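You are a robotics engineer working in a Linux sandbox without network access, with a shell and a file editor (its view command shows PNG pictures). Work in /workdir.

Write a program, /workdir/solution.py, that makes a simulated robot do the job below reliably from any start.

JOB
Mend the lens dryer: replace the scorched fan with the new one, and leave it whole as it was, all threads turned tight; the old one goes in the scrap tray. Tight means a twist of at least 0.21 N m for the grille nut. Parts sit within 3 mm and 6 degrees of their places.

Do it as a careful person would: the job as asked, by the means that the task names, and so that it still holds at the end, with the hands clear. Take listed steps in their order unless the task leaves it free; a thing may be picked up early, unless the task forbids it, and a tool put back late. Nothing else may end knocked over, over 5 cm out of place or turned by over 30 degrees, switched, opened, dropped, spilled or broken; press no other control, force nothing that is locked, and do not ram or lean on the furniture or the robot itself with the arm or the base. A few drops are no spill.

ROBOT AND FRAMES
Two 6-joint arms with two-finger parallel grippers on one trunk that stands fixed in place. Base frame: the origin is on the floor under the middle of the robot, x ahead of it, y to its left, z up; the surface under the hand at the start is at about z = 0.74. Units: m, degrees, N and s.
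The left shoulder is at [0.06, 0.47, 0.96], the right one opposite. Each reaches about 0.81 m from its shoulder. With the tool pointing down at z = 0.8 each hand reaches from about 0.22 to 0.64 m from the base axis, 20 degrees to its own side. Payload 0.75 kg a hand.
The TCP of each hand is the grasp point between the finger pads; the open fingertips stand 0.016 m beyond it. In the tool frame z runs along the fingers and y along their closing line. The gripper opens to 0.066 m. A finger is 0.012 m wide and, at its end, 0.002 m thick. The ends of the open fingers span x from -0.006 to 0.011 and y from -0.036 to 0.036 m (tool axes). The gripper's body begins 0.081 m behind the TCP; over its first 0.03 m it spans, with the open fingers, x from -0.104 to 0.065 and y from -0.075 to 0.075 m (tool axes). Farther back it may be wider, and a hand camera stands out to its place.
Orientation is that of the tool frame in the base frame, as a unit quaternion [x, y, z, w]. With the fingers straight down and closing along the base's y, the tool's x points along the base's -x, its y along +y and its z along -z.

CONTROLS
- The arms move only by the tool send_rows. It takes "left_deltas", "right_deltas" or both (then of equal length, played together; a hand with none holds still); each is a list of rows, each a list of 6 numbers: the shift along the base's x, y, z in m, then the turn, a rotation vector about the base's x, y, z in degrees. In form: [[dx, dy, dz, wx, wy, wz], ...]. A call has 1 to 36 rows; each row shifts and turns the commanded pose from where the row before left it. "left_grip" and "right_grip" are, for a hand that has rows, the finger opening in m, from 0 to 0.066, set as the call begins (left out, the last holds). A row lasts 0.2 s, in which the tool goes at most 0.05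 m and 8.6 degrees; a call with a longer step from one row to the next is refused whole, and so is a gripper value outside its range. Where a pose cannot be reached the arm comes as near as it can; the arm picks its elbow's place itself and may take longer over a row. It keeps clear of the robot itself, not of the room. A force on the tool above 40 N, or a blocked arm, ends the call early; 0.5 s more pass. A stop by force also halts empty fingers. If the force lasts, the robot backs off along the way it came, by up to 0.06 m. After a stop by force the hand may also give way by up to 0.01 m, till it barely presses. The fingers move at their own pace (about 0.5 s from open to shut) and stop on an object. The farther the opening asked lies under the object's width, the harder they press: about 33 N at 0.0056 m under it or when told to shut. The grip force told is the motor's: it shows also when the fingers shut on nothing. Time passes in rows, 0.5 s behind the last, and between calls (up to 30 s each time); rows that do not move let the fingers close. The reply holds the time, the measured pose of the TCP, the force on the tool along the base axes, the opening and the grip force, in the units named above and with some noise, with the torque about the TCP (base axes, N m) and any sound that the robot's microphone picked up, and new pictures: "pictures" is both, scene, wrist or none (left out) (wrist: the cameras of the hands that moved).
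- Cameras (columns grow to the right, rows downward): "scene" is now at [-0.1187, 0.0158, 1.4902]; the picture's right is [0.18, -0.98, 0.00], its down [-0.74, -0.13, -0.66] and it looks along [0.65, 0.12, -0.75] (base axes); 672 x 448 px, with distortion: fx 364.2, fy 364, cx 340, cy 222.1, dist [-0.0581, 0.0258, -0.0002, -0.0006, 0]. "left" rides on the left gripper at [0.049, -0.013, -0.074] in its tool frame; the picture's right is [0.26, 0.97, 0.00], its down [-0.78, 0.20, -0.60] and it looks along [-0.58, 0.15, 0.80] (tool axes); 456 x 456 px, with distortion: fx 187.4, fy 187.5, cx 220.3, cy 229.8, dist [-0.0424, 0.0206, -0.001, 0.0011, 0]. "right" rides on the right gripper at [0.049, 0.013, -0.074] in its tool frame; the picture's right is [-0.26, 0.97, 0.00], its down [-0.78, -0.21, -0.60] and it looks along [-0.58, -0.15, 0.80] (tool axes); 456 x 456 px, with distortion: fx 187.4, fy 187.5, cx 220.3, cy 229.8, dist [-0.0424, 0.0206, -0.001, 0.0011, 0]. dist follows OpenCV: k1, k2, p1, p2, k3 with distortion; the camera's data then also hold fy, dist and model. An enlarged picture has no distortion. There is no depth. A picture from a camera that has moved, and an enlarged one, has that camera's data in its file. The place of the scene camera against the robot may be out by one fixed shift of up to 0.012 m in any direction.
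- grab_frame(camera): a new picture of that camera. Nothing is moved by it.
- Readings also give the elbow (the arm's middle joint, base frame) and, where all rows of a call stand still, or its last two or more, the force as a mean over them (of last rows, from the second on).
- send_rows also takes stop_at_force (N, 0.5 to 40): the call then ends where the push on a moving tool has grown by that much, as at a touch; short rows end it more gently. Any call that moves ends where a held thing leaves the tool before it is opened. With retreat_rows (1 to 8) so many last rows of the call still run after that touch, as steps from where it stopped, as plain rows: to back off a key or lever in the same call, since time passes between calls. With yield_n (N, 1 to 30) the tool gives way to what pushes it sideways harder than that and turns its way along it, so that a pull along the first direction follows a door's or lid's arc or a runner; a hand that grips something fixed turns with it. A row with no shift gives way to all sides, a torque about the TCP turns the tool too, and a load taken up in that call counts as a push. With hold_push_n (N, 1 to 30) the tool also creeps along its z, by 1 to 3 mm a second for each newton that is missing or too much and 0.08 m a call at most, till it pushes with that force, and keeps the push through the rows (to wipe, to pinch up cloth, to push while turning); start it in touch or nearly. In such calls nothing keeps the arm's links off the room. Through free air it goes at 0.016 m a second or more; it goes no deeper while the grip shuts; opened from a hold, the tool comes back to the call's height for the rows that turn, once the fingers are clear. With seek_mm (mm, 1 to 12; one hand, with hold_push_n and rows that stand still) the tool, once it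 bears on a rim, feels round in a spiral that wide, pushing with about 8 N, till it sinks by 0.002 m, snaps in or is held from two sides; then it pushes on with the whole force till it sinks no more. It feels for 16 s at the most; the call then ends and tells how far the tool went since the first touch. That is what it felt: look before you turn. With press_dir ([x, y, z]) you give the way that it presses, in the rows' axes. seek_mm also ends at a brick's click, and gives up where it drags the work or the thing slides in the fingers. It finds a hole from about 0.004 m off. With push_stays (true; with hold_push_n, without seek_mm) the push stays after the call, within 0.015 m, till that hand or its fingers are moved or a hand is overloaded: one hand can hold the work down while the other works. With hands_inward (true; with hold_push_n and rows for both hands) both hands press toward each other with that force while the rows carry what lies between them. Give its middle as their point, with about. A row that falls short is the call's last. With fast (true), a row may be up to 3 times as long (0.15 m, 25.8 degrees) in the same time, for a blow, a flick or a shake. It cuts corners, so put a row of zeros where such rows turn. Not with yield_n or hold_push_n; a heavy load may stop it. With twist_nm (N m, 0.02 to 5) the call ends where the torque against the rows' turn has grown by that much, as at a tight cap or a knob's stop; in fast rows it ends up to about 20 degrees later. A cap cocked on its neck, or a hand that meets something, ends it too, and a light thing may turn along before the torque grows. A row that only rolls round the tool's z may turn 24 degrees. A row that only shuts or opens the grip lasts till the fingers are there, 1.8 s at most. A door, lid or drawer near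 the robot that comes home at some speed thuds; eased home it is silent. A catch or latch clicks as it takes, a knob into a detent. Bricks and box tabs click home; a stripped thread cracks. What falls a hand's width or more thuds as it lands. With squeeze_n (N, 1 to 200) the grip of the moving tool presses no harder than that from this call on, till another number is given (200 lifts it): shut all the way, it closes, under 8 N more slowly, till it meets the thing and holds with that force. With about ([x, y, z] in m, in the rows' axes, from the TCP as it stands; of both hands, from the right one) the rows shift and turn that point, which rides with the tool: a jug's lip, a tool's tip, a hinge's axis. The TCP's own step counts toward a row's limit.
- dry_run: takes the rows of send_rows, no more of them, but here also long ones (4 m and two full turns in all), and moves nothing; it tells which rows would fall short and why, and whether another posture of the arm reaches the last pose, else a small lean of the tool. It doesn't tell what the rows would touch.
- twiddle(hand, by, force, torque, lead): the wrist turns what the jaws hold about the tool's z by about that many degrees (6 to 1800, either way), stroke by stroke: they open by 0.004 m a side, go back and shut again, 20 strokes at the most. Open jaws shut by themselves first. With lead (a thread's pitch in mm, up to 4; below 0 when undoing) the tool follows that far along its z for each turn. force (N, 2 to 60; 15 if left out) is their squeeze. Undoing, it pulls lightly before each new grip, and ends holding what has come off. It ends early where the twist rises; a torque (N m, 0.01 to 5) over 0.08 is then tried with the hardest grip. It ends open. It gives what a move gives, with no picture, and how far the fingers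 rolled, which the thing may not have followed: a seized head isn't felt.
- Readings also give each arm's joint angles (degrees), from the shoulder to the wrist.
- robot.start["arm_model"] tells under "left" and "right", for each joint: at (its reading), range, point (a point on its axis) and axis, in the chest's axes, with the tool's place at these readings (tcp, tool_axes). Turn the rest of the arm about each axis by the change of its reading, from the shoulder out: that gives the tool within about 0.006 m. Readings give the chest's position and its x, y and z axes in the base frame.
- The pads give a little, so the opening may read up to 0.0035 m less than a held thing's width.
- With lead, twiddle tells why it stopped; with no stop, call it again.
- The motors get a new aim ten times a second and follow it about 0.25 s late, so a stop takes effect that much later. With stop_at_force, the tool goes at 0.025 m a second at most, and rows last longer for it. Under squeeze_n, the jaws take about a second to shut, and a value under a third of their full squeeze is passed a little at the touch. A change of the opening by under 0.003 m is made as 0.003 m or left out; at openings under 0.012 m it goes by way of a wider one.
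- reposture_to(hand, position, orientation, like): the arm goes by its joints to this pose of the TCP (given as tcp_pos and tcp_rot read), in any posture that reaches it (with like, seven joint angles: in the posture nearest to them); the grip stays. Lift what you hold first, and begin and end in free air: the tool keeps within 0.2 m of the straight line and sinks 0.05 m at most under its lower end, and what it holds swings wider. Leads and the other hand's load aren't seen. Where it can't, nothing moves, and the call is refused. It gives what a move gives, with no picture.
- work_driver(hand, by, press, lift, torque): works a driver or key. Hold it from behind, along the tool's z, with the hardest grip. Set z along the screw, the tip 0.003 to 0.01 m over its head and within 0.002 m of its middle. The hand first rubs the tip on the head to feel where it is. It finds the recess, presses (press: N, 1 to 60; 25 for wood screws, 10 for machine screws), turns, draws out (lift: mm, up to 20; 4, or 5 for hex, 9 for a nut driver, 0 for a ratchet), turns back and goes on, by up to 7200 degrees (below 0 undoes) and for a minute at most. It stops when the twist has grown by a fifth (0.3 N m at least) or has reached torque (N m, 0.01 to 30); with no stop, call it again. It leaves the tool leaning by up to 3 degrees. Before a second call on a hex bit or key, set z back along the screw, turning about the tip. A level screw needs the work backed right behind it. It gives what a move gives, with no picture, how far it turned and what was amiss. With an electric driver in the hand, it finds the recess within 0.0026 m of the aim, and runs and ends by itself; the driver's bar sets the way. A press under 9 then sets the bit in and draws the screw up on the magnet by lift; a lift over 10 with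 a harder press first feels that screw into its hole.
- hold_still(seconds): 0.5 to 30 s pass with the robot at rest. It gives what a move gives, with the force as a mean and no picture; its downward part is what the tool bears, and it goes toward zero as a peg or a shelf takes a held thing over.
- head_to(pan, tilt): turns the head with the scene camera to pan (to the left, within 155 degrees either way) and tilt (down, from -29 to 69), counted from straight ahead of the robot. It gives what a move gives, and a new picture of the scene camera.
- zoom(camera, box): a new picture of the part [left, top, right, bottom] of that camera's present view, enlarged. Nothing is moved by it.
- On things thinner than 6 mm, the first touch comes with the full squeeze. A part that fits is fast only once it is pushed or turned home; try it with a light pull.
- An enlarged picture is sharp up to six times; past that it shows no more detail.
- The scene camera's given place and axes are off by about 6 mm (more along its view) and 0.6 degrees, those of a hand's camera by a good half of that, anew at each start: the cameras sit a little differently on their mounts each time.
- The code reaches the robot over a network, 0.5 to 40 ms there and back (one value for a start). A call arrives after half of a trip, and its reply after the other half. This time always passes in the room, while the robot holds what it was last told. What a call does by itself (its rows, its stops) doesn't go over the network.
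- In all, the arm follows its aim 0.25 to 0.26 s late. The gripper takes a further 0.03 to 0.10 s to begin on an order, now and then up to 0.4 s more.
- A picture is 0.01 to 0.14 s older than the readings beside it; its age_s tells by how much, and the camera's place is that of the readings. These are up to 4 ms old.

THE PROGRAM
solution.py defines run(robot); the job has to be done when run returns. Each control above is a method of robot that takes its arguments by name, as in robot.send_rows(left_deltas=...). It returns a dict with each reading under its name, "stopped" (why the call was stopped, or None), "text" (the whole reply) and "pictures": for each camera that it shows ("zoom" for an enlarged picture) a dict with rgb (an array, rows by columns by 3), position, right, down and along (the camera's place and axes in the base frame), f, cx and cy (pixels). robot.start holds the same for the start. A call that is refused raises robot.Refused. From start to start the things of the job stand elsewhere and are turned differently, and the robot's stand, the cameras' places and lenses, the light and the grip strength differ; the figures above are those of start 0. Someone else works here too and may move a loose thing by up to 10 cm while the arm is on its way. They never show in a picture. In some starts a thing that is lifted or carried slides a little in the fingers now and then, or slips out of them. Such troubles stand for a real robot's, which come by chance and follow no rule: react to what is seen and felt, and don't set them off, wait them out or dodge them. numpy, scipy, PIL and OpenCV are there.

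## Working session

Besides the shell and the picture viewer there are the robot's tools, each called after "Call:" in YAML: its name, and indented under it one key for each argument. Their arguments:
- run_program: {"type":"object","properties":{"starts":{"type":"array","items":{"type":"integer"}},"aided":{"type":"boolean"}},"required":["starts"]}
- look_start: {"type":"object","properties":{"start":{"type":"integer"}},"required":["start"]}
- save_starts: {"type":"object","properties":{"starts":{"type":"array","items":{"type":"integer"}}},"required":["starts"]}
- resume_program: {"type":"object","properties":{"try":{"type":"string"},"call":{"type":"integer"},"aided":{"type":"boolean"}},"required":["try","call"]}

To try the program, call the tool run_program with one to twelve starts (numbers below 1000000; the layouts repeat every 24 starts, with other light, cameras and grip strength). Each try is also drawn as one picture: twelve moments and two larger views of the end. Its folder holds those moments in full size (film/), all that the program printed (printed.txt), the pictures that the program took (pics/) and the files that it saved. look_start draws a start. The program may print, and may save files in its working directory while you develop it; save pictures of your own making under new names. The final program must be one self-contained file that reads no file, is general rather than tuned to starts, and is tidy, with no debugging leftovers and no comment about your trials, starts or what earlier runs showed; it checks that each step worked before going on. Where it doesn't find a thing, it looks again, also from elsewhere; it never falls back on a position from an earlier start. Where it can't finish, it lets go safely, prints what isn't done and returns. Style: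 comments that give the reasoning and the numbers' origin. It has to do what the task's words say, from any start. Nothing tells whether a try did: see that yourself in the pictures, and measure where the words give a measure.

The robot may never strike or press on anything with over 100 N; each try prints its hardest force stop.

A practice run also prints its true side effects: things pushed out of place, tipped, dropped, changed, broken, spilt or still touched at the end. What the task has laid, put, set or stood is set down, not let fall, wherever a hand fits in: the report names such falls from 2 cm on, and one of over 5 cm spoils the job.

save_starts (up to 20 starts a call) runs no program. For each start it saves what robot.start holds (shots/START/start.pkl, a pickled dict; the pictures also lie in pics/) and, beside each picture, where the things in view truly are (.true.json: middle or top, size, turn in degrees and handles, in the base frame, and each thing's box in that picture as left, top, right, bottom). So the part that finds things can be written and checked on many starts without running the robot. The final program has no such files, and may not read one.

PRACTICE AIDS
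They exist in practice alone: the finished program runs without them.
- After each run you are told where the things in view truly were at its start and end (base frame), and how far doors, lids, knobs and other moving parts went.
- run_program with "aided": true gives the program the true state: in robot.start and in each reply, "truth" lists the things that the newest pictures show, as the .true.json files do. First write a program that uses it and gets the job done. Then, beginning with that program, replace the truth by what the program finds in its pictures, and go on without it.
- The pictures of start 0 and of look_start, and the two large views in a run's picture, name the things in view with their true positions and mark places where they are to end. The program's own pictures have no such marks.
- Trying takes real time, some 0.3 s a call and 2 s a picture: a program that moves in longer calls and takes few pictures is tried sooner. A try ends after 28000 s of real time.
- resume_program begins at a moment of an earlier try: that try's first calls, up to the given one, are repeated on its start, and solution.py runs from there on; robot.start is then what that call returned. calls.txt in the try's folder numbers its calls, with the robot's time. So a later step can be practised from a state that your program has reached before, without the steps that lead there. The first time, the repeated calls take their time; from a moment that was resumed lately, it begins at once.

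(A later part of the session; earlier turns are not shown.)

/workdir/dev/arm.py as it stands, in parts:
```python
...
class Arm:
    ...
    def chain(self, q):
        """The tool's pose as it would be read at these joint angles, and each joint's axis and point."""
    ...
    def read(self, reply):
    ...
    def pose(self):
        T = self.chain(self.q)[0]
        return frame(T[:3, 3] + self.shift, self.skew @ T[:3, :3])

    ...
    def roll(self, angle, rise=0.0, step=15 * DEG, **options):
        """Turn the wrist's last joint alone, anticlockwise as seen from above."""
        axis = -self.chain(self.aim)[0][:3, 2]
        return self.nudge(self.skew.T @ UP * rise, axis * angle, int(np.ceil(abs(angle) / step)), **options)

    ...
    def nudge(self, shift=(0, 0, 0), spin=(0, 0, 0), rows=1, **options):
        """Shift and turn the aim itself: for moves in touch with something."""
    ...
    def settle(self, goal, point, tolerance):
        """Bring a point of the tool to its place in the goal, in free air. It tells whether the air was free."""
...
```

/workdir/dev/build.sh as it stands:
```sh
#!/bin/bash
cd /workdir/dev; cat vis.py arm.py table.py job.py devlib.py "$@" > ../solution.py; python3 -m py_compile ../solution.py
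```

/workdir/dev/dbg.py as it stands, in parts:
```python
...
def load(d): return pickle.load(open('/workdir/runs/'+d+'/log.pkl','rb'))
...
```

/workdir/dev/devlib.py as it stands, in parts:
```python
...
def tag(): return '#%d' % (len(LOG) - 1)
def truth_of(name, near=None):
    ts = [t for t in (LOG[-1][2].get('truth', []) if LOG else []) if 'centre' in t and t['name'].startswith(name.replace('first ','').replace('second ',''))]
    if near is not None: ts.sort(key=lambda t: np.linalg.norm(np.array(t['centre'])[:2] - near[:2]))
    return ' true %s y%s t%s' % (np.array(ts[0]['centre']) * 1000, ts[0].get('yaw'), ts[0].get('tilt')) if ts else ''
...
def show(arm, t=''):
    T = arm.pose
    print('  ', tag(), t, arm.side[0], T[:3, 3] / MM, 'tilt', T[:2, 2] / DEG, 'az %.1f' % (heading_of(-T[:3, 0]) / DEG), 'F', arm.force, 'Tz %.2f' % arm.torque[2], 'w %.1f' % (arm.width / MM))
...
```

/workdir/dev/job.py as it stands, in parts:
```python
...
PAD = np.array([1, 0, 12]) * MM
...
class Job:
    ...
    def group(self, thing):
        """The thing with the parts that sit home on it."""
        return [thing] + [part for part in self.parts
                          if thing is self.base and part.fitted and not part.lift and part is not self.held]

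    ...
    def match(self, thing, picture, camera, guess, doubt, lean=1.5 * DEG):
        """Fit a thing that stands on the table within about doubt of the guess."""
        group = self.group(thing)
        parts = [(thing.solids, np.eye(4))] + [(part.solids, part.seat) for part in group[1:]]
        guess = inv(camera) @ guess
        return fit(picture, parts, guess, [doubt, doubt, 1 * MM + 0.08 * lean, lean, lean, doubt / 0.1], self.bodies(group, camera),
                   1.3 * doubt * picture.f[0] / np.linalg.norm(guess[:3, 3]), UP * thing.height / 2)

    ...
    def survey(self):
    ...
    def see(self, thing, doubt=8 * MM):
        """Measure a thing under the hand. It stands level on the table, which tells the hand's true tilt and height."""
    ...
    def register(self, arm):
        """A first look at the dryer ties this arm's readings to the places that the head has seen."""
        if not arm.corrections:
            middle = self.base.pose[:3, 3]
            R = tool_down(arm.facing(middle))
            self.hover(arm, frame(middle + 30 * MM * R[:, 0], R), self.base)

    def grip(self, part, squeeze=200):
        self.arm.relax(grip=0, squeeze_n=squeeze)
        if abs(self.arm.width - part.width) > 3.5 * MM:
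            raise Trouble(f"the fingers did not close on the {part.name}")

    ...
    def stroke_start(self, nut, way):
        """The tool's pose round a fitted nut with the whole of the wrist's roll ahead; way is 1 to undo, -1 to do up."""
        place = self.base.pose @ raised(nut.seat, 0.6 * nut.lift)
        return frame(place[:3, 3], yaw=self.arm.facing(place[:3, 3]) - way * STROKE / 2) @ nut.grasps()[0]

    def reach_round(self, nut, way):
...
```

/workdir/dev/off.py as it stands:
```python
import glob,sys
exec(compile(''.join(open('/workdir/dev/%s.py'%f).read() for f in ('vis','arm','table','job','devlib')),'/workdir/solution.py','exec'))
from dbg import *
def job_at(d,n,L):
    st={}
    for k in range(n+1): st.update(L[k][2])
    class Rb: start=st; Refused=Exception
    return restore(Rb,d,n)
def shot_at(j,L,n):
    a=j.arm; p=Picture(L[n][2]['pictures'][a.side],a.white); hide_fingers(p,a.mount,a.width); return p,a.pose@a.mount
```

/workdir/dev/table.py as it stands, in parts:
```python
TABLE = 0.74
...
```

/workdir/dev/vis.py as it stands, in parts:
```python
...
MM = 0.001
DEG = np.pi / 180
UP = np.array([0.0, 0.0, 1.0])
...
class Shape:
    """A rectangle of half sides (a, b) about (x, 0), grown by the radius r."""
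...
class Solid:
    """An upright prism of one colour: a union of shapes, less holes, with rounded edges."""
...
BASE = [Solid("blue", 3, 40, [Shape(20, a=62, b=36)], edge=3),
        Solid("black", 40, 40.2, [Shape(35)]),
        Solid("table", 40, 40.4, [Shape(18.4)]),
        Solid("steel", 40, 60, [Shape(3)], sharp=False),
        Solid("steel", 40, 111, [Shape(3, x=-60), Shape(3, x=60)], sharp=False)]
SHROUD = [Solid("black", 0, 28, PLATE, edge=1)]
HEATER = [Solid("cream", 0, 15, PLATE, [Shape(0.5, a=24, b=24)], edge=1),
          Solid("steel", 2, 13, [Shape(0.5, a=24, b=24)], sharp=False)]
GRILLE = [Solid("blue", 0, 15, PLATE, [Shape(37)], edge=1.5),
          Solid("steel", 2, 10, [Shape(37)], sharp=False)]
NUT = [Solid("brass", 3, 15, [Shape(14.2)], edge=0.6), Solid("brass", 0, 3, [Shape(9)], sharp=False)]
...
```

```bash
cd /workdir/dev; cat > r.py <<'EOF'
def note_see(*a): pass
def main(robot):
    j=Job(robot); JOB.append(j); j.survey()
    for a in j.arms: j.register(a)
    nut=j.nuts[0]; j.reach_round(nut,0); arm=j.arm
    def yaw(n,near=None): return float(truth_of(n,near).split('y')[1].split()[0])
    def item(): return '%d:%.2f'%((yaw('grille nut',arm.pose[:3,3])-yaw('dryer')+180)%360-180,-arm.torque@arm.chain(arm.q)[0][:3,2])
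    def series(t,n,d):
        out=[]
        for k in range(n):
            arm.roll(d*DEG); out.append(item())
            if abs(arm.torque[2])>1.6: break
        print(tag(),t,' '.join(out),'base',yaw('dryer'),arm.force,arm.width)
    j.see(j.base); arm.settle(j.stroke_start(nut,0),PAD,1*MM)
    series('free ccw',6,8); series('free cw',6,-8)
    j.grip(nut)
    series('undo',16,2); series('undo',12,6); series('do',12,-6); series('do',10,-3)
    arm.nudge(UP*-.012,rows=3); show(arm,'pressed')
    series('more',10,-4); series('more',10,-5); series('more',8,-6); series('back',10,4)
EOF
./build.sh r.py
```

```text
(no output)
```

Call:
run_program:
  starts: [26,29]
  aided: true

```text
start 26: the program ran to its end; ended at 102 s after 116 calls; force stops 0; side effects: none; picture: runs/028_start26/film.png
truly, at the start (base frame, m): dryer base middle [0.339, 0.016, 0.795], turned -118.0 degrees; new fan middle [0.37, -0.16, 0.752], turned 104.0 degrees; fan shroud middle [0.339, 0.016, 0.794], turned -118.0 degrees; heater plate middle [0.339, 0.016, 0.815], turned -118.0 degrees; top grille middle [0.339, 0.016, 0.83], turned -118.0 degrees; grille nut middle [0.367, 0.07, 0.845], turned -118.0 degrees; grille nut middle [0.311, -0.037, 0.845], turned -118.0 degrees; scrap top [0.497, 0.34, 0.744], turned -90.0 degrees; scrap tray middle [0.497, 0.34, 0.752], turned -90.0 degrees; leaflet middle [0.682, -0.082, 0.873], turned -84.0 degrees
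truly, at the end (base frame, m): dryer base middle [0.338, 0.016, 0.795], turned -119.0 degrees; new fan middle [0.37, -0.16, 0.752], turned 104.0 degrees; fan shroud middle [0.337, 0.016, 0.794], turned -119.0 degrees; heater plate middle [0.337, 0.016, 0.815], turned -119.0 degrees; top grille middle [0.337, 0.016, 0.83], turned -119.0 degrees; grille nut middle [0.367, 0.068, 0.845], turned -119.0 degrees; grille nut middle [0.308, -0.037, 0.845], turned -148.0 degrees; scrap top [0.497, 0.34, 0.744], turned -90.0 degrees; leaflet middle [0.682, -0.082, 0.873], turned -84.0 degrees; scrap tray middle [0.497, 0.34, 0.752], turned -90.0 degrees
truly, parts that move: yellow show sunglasses left temple turns from 88 (shut) to 0 (open) degrees: -0 at the start, -0 to -0 on the way, -0 at the end; yellow show sunglasses right temple turns from 88 (shut) to 0 (open) degrees: 0 at the start, 0 to 0 on the way, 0 at the end; teal show sunglasses left temple turns from 88 (shut) to 0 (open) degrees: -0 at the start, -0 to -0 on the way, -0 at the end

start 29: the program ran to its end; ended at 105 s after 118 calls; force stops 0; side effects: none; picture: runs/028_start29/film.png
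truly, at the start (base frame, m): dryer base middle [0.34, 0.012, 0.795], turned -79.0 degrees; new fan middle [0.401, -0.159, 0.752], turned 111.0 degrees; fan shroud middle [0.34, 0.012, 0.794], turned -79.0 degrees; heater plate middle [0.34, 0.012, 0.815], turned -79.0 degrees; top grille middle [0.34, 0.012, 0.83], turned -79.0 degrees; grille nut middle [0.328, 0.071, 0.845], turned -79.0 degrees; grille nut middle [0.352, -0.047, 0.845], turned -79.0 degrees; scrap top [0.497, 0.39, 0.744], turned -90.0 degrees; leaflet middle [0.65, 0.039, 0.873], turned -99.0 degrees
truly, at the end (base frame, m): dryer base middle [0.34, 0.013, 0.795], turned -78.0 degrees; new fan middle [0.401, -0.159, 0.752], turned 111.0 degrees; fan shroud middle [0.34, 0.012, 0.794], turned -78.0 degrees; heater plate middle [0.34, 0.012, 0.815], turned -78.0 degrees; top grille middle [0.34, 0.012, 0.83], turned -78.0 degrees; grille nut middle [0.328, 0.071, 0.845], turned -78.0 degrees; grille nut middle [0.353, -0.046, 0.845], turned -118.0 degrees; scrap top [0.497, 0.39, 0.744], turned -90.0 degrees; leaflet middle [0.65, 0.039, 0.873], turned -99.0 degrees; scrap tray middle [0.497, 0.39, 0.752], turned -90.0 degrees
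truly, parts that move: yellow show sunglasses left temple turns from 88 (shut) to 0 (open) degrees: -0 at the start, -0 to -0 on the way, -0 at the end; yellow show sunglasses right temple turns from 88 (shut) to 0 (open) degrees: 0 at the start, 0 to 0 on the way, 0 at the end; teal show sunglasses left temple turns from 88 (shut) to 0 (open) degrees: -0 at the start, -0 to -0 on the way, -0 at the end
```

```bash
cd /workdir; cat runs/028*/out.txt | tr -s ' ' | cut -c1-250
```

```text
find dryer (np.int64(612), np.float64(0.97))
find scrap tray (np.int64(188), np.float64(0.98))
find new fan (np.int64(132), np.float64(1.0))
#20 free ccw 0:-0.03 0:-0.05 0:-0.07 0:-0.04 0:-0.07 0:-0.08 base -118.0 [-1.0 -2.0 1.2] 0.0502
#26 free cw 0:0.08 0:0.10 0:0.05 0:0.11 0:0.09 0:0.06 base -118.0 [-0.9 -3.6 0.2] 0.0502
#43 undo 2:-0.15 4:-0.17 6:-0.12 8:-0.16 10:-0.16 11:-0.21 13:-0.18 16:-0.14 17:-0.18 20:-0.12 22:-0.17 24:-0.15 26:-0.16 28:-0.15 30:-0.11 32:-0.14 base -118.0 [-2.8 -2.2 -0.2] 0.0281
#55 undo 38:-0.11 44:-0.11 50:-0.12 56:-0.10 62:-0.11 68:-0.12 74:-0.14 80:-0.13 86:-0.15 92:-0.10 98:-0.16 104:-0.17 base -118.0 [-1.2 1.0 7.8] 0.0281
#67 do 99:0.07 93:0.07 87:0.07 81:0.13 75:0.12 69:0.12 63:0.12 57:0.09 51:0.07 46:0.10 39:0.11 34:0.12 base -118.0 [-1.8 -4.2 0.6] 0.0281
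#77 do 31:0.16 28:0.15 25:0.17 22:0.18 19:0.19 16:0.19 13:0.15 10:0.20 7:0.15 4:0.16 base -118.0 [1.0 1.6 0.1] 0.0281
 #78 pressed r [313.9 -27.4 861.3] tilt [0.3 0.3] az 62.4 F [-1.8 -2.9 14.7] Tz 0.11 w 28.1
#88 more 2:0.15 -1:0.23 -2:0.17 -2:0.06 -2:0.14 -5:0.19 -7:0.24 -11:0.33 -14:0.32 -17:0.34 base -118.0 [ 0.5 -5.2 11.2] 0.0261
 #96 !! send_rows: stopped in row 1 (right hand): the held thing left the tool; the commanded pose is now the measured one
#98 more -22:0.46 -25:0.44 -28:0.54 -28:0.50 -29:0.48 -29:0.04 -29:0.14 -29:0.04 -29:0.10 -29:0.14 base -119.0 [-0.3 -1.1 -0.1] 0.0
#106 more -29:0.07 -29:0.10 -29:0.04 -29:0.10 -29:0.10 -29:0.05 -29:0.08 -29:0.06 base -119.0 [ 2.4 3.7 -0.2] 0.0
#116 back -29:-0.10 -29:-0.09 -29:-0.03 -29:-0.06 -29:-0.11 -29:-0.11 -29:-0.12 -29:-0.08 -29:-0.01 -29:-0.03 base -119.0 [-0.2 0.5 -0.3] 0.0
find dryer (np.int64(574), np.float64(0.95))
find scrap tray (np.int64(173), np.float64(0.9))
find new fan (np.int64(132), np.float64(1.0))
#22 free ccw 0:-0.06 0:-0.08 0:-0.05 0:-0.10 0:-0.08 0:-0.04 base -79.0 [-2.3 -2.1 0.4] 0.05
#28 free cw 0:0.05 0:0.05 0:0.08 0:0.11 0:0.09 0:0.04 base -79.0 [-2.4 -2.6 1.0] 0.05
#45 undo 1:-0.16 3:-0.18 5:-0.19 7:-0.16 9:-0.21 11:-0.22 13:-0.14 15:-0.17 17:-0.16 19:-0.22 21:-0.18 23:-0.14 25:-0.14 27:-0.15 29:-0.16 31:-0.13 base -78.0 [-1.2 -1.2 0.3] 0.0279
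#57 undo 37:-0.16 43:-0.14 49:-0.06 55:-0.10 61:-0.13 67:-0.07 73:-0.07 79:-0.07 85:-0.11 91:-0.08 97:-0.15 103:-0.11 base -78.0 [-0.2 -1.7 2.4] 0.0279
#69 do 98:0.08 92:0.08 86:0.07 80:0.13 74:0.14 68:0.10 62:0.11 56:0.10 50:0.13 44:0.12 38:0.10 32:0.12 base -78.0 [-5.9 -7.9 0.3] 0.0279
#79 do 29:0.13 26:0.17 23:0.18 20:0.15 17:0.14 14:0.19 11:0.16 8:0.20 5:0.17 3:0.20 base -78.0 [2.3 3.6 1.0] 0.0279
 #80 pressed r [356.3 -45.3 862.1] tilt [-0.5 0.2] az 57.9 F [-0.7 -0.9 12.3] Tz 0.16 w 27.9
#90 more -1:0.19 -5:0.23 -9:0.26 -12:0.23 -13:0.22 -13:0.19 -13:0.14 -13:0.05 -14:0.23 -17:0.34 base -78.0 [ 0.9 0.4 10.7] 0.0258
#100 more -21:0.39 -25:0.48 -29:0.55 -34:0.64 -37:0.73 -40:0.67 -40:0.56 -40:0.53 -40:0.09 -40:0.51 base -78.0 [ 0.2 -8.6 8.6] 0.0194
 #101 !! send_rows: stopped in row 1 (right hand): the held thing left the tool; the commanded pose is now the measured one
#108 more -40:0.04 -40:0.06 -40:0.10 -40:0.09 -40:0.11 -40:0.06 -40:0.07 -40:0.04 base -78.0 [ 0.3 -1.9 -0.5] 0.0
#118 back -40:-0.08 -40:-0.08 -40:-0.08 -40:-0.06 -40:-0.07 -40:-0.06 -40:-0.08 -40:-0.05 -40:-0.11 -40:-0.09 base -78.0 [ 4.2 3.8 -1.3] 0.0
```

```bash
cd /workdir/dev; cat b6.py; python3 b6.py 022_start26 2>&1 | tail -30
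```

```text
from off import *
import re
R={}; ims=[]
for d in [x.split('/')[-1] for p in sys.argv[1:] for x in glob.glob('/workdir/runs/'+p+'*')]:
    L=load(d)
    for l in open('/workdir/runs/%s/out.txt'%d):
        m=re.match(r'\s+#(\d+) (see|held) ([a-z ]+) ',l)
        if not m or m[3]=='dryer': continue
        n=int(m[1]); j=job_at(d,n,L); p,cam=shot_at(j,L,n)
        if m[2]=='held':
            f=fit(p,[(j.held.solids,np.eye(4))],inv(j.arm.mount)@j.hold,[2*MM]*3+[2*DEG]*3,j.bodies([j.held],cam),pivot=apply(inv(j.hold),PAD))
        else:
            th=min([t for t in things_of(j) if t.name==m[3] and t.pose is not None],key=lambda t:np.linalg.norm((t.pose-j.arm.pose)[:2,3])); f=j.match(th,p,cam,th.pose,15*MM)
        if not f.count: continue
        e=f.edges; mm=f.miss*np.linalg.norm(e.P,axis=1)/p.f[0]*1000
        k=(m[2],m[3])
        if k not in R and 'shroud' in m[3] or (k not in R and m[2]=='held' and m[3] in('heater plate','top grille','grille nut','new fan')): ims.append(draw(p,[f],3)[480:1130,470:900])
        for t in np.unique(e.tags): R.setdefault(k,{}).setdefault(t,[]).append(((e.tags==t).sum(),f.good[e.tags==t].mean(),np.median(mm[e.tags==t])))
for k,v in sorted(R.items()): print(k,' '.join('%d:n%d g%.1f %.2f'%(t,*np.mean(x,0)) for t,x in sorted(v.items())))
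sheet([cv2.resize(i,None,fx=.6,fy=.6,interpolation=cv2.INTER_AREA) for i in ims],6)
('held', 'fan shroud') 0:n15 g1.0 0.06 3:n21 g0.9 -0.02 4:n12 g0.9 -0.09 5:n9 g0.9 -0.10
('held', 'grille nut') 0:n40 g1.0 -0.03 1:n32 g1.0 -0.06
('held', 'heater plate') 0:n16 g1.0 0.19 3:n24 g1.0 -0.06 4:n12 g1.0 -0.03 5:n3 g1.0 0.07 6:n23 g0.8 -0.07
('held', 'new fan') 0:n49 g0.8 0.01 1:n30 g1.0 -0.02 2:n4 g1.0 0.09
('held', 'scorched fan') 0:n37 g0.8 0.03 1:n37 g1.0 -0.01 2:n3 g0.7 1.43
('held', 'top grille') 0:n16 g1.0 -0.05 3:n24 g0.9 -0.08 4:n10 g1.0 0.09 5:n1 g1.0 -0.04 6:n16 g1.0 0.09
('see', 'fan shroud') 0:n42 g0.9 0.02 1:n22 g0.8 -0.32 2:n25 g0.5 -0.92 3:n26 g0.8 -0.11 4:n18 g0.9 0.03 5:n40 g0.7 -0.15
('see', 'grille nut') 0:n65 g1.0 -0.02 1:n46 g0.9 -0.07 2:n18 g1.0 -0.09
('see', 'heater plate') 0:n50 g0.9 0.28 1:n21 g0.7 -1.04 2:n15 g0.9 0.17 3:n31 g1.0 -0.11 4:n16 g0.8 -0.76 5:n18 g1.0 0.00 6:n34 g0.9 -0.35
('see', 'new fan') 0:n85 g0.9 -0.00 1:n33 g1.0 -0.06 2:n4 g1.0 0.08
('see', 'scrap tray') 0:n102 g0.9 -0.01
('see', 'top grille') 0:n39 g1.0 0.02 1:n15 g0.9 -0.11 3:n28 g1.0 -0.18 4:n18 g1.0 -0.07 5:n19 g1.0 0.07 6:n43 g0.8 0.15
```

```bash
cd /workdir/dev; cat > b7.py <<'EOF'
from off import *
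import re
views=[]
for d in [x.split('/')[-1] for p in sys.argv[1:] for x in glob.glob('/workdir/runs/'+p+'*')]:
    L=load(d)
    for l in open('/workdir/runs/%s/out.txt'%d):
        m=re.match(r'\s+#(\d+) see dryer',l)
        if not m: continue
        n=int(m[1]); j=job_at(d,n,L); p,cam=shot_at(j,L,n)
        if j.arm.pose[2,3]<TABLE+.135: continue
        f=j.match(j.base,p,cam,j.base.pose,20*MM); f=j.match(j.base,p,cam,cam@f.T,5*MM,3*DEG)
        if f.share>.8: views.append((j,p,cam,cam@f.T))
print(len(views))
def score(show=False):
    R={}; tot=[]
    for j,p,cam,T in views:
        j.base.solids=BASE
        f=j.match(j.base,p,cam,T,3*MM,3*DEG); e=f.edges; mm=f.miss*np.linalg.norm(e.P,axis=1)/p.f[0]*1000
        tot.append(np.mean(np.minimum(f.miss[f.sure>.3]**2,1.5)))
        k=len(j.group(j.base))
        for t in np.unique(e.tags):
            if (e.tags==t).sum()>5: R.setdefault(k,{}).setdefault(t,[]).append(((e.tags==t).sum(),np.median(mm[e.tags==t])))
    if show:
        for k,v in sorted(R.items()): print(k,' '.join('%d:n%d %.2f'%(t,*np.mean(x,0)) for t,x in sorted(v.items()) if len(x)>1))
    return np.sqrt(np.mean(tot))
print(score(True))
for r,a,b,z,e in [(20,82,56,40,3),(18,82,56,40,3),(22,82,56,40,3),(20,82.5,56,40,3),(20,81.5,56,40,3),(20,82,56.5,40,3),(20,82,55.5,40,3),(20,82,56,40,2),(20,82,56,40,4),(20,82,56,40,1)]:
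    BASE[0]=Solid("blue",3,z,[Shape(r,a=a-r,b=b-r)],edge=e); print(r,a,b,z,e,round(score(),4))
EOF
python3 b7.py 022 023 028
```

```text
19
1 
2 0:n63 -0.10 1:n29 -0.33 2:n50 0.31 101:n16 0.03
3 0:n56 -0.14 1:n32 -0.80 2:n50 0.39 2001:n17 -0.11 2003:n11 0.12 2004:n14 -0.04 2005:n20 -0.03
4 0:n42 0.10 1:n32 -1.04 2:n50 0.29 2001:n19 -0.18 2004:n12 0.22 3000:n31 -0.01 3001:n17 -0.38 3003:n21 -0.27 3004:n9 -0.16 3005:n15 -0.17 3006:n35 -0.16
5 
6 
7 0:n47 -0.00 1:n45 -0.56 2:n50 0.03 2001:n26 -0.50 2004:n11 -0.18 2005:n9 -0.10 3001:n16 0.08 3004:n10 0.56 4000:n54 -0.25 4004:n9 0.33 4006:n42 -0.23 5000:n51 0.54 5001:n29 -0.39 5002:n15 -0.13 6000:n46 0.04 6001:n45 -0.43 6002:n15 -0.18
0.4633041770582867
20 82 56 40 3 0.4633
18 82 56 40 3 0.4374
22 82 56 40 3 0.5148
20 82.5 56 40 3 0.4658
20 81.5 56 40 3 0.4663
20 82 56.5 40 3 0.4489
20 82 55.5 40 3 0.4901
20 82 56 40 2 0.4792
20 82 56 40 4 0.4514
20 82 56 40 1 0.5022
```

```bash
cd /workdir/dev; python3 - <<'EOF'
s=open('b7.py').read()
s=s[:s.index('print(score(True))')].replace("if j.arm.pose[2,3]<TABLE+.135: continue","if j.arm.pose[2,3]<TABLE+.135 and n%3: continue")+'''
import multiprocessing as mp
P=dict(r=19,z0=4,e=3,a=82,b=56,pr=46.2,er=12,ge=1.5,gh=37,he=1,se=1,nr=14.2,nz=3,ring=35,disc=18.4)
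STEP=dict(r=1,z0=1,e=1,pr=.2,er=.3,ge=.5,gh=.3,he=.5,se=.5,nr=.2,nz=.5,ring=.3,disc=.3)
def ev(P,show=False):
    globals().update({'_'+k:v for k,v in P.items()})
    BASE[0]=Solid("blue",_z0,40,[Shape(_r,a=_a-_r,b=_b-_r)],edge=_e); BASE[1]=Solid("black",40,40.2,[Shape(_ring)]); BASE[2]=Solid("table",40,40.4,[Shape(_disc)])
    PL=[Shape(_pr),Shape(_er,a=60)]
    SHROUD[0]=Solid("black",0,28,PL,edge=_se); HEATER[0]=Solid("cream",0,15,PL,[Shape(0.5,a=24,b=24)],edge=_he); GRILLE[0]=Solid("blue",0,15,PL,[Shape(_gh)],edge=_ge)
    NUT[0]=Solid("brass",_nz,15,[Shape(_nr)],edge=.6)
    return score(show)
best=ev(P)
for it in range(2):
    for k,s in STEP.items():
        for sg in (1,-1):
            moved=False
            while P[k]+sg*s>=0:
                Q=dict(P); Q[k]=round(P[k]+sg*s,2); v=ev(Q)
                if v<best-.0005: best,P,moved=v,Q,True
                else: break
            if moved: break
    print(round(best,4),P)
ev(P,True)
'''
open('b7.py','w').write(s)
EOF
nproc; time python3 b7.py 021 022 023 028
```

```text
2
27
0.3901 {'r': 19, 'z0': 8, 'e': 3, 'a': 82, 'b': 56, 'pr': 46.0, 'er': 12, 'ge': 1.5, 'gh': 37.3, 'he': 0.5, 'se': 1, 'nr': 14.0, 'nz': 3.5, 'ring': 35.3, 'disc': 18.4}
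0.3616 {'r': 20, 'z0': 11, 'e': 3, 'a': 82, 'b': 56, 'pr': 46.0, 'er': 12, 'ge': 1.5, 'gh': 37.3, 'he': 0.5, 'se': 1.5, 'nr': 14.0, 'nz': 3.5, 'ring': 35.3, 'disc': 18.4}
1 0:n92 0.03 100:n17 -0.13 101:n32 -0.06
2 0:n60 -0.05 1:n30 -0.01 2:n38 0.14 101:n18 -0.06
3 0:n50 -0.06 1:n31 -0.01 2:n38 0.14 2001:n16 -0.04 2003:n11 0.13 2004:n15 -0.02 2005:n21 -0.01
4 0:n39 0.07 1:n32 -0.13 2:n38 0.07 2001:n18 -0.02 2004:n13 0.08 3000:n34 0.12 3001:n15 -0.24 3003:n21 -0.19 3004:n10 -0.10 3005:n17 -0.19 3006:n34 -0.22
5 
6 0:n46 -0.23 2001:n25 -0.01 2004:n11 -0.03 3001:n19 0.20 3004:n10 0.05 4000:n43 0.08 4004:n8 0.13 4006:n40 0.17 5000:n62 0.02 5001:n41 -0.01 5002:n16 0.10
7 0:n48 -0.15 1:n45 -0.15 2:n38 -0.01 2001:n26 -0.38 2004:n11 -0.23 2005:n9 -0.36 3001:n16 0.16 3004:n10 0.23 4000:n54 -0.16 4004:n9 0.23 4006:n42 0.03 5000:n49 0.48 5001:n29 -0.06 5002:n13 0.28 6000:n44 0.15 6001:n45 -0.05 6002:n13 -0.04
real	1m59.085s
user	1m55.520s
sys	0m1.810s
```

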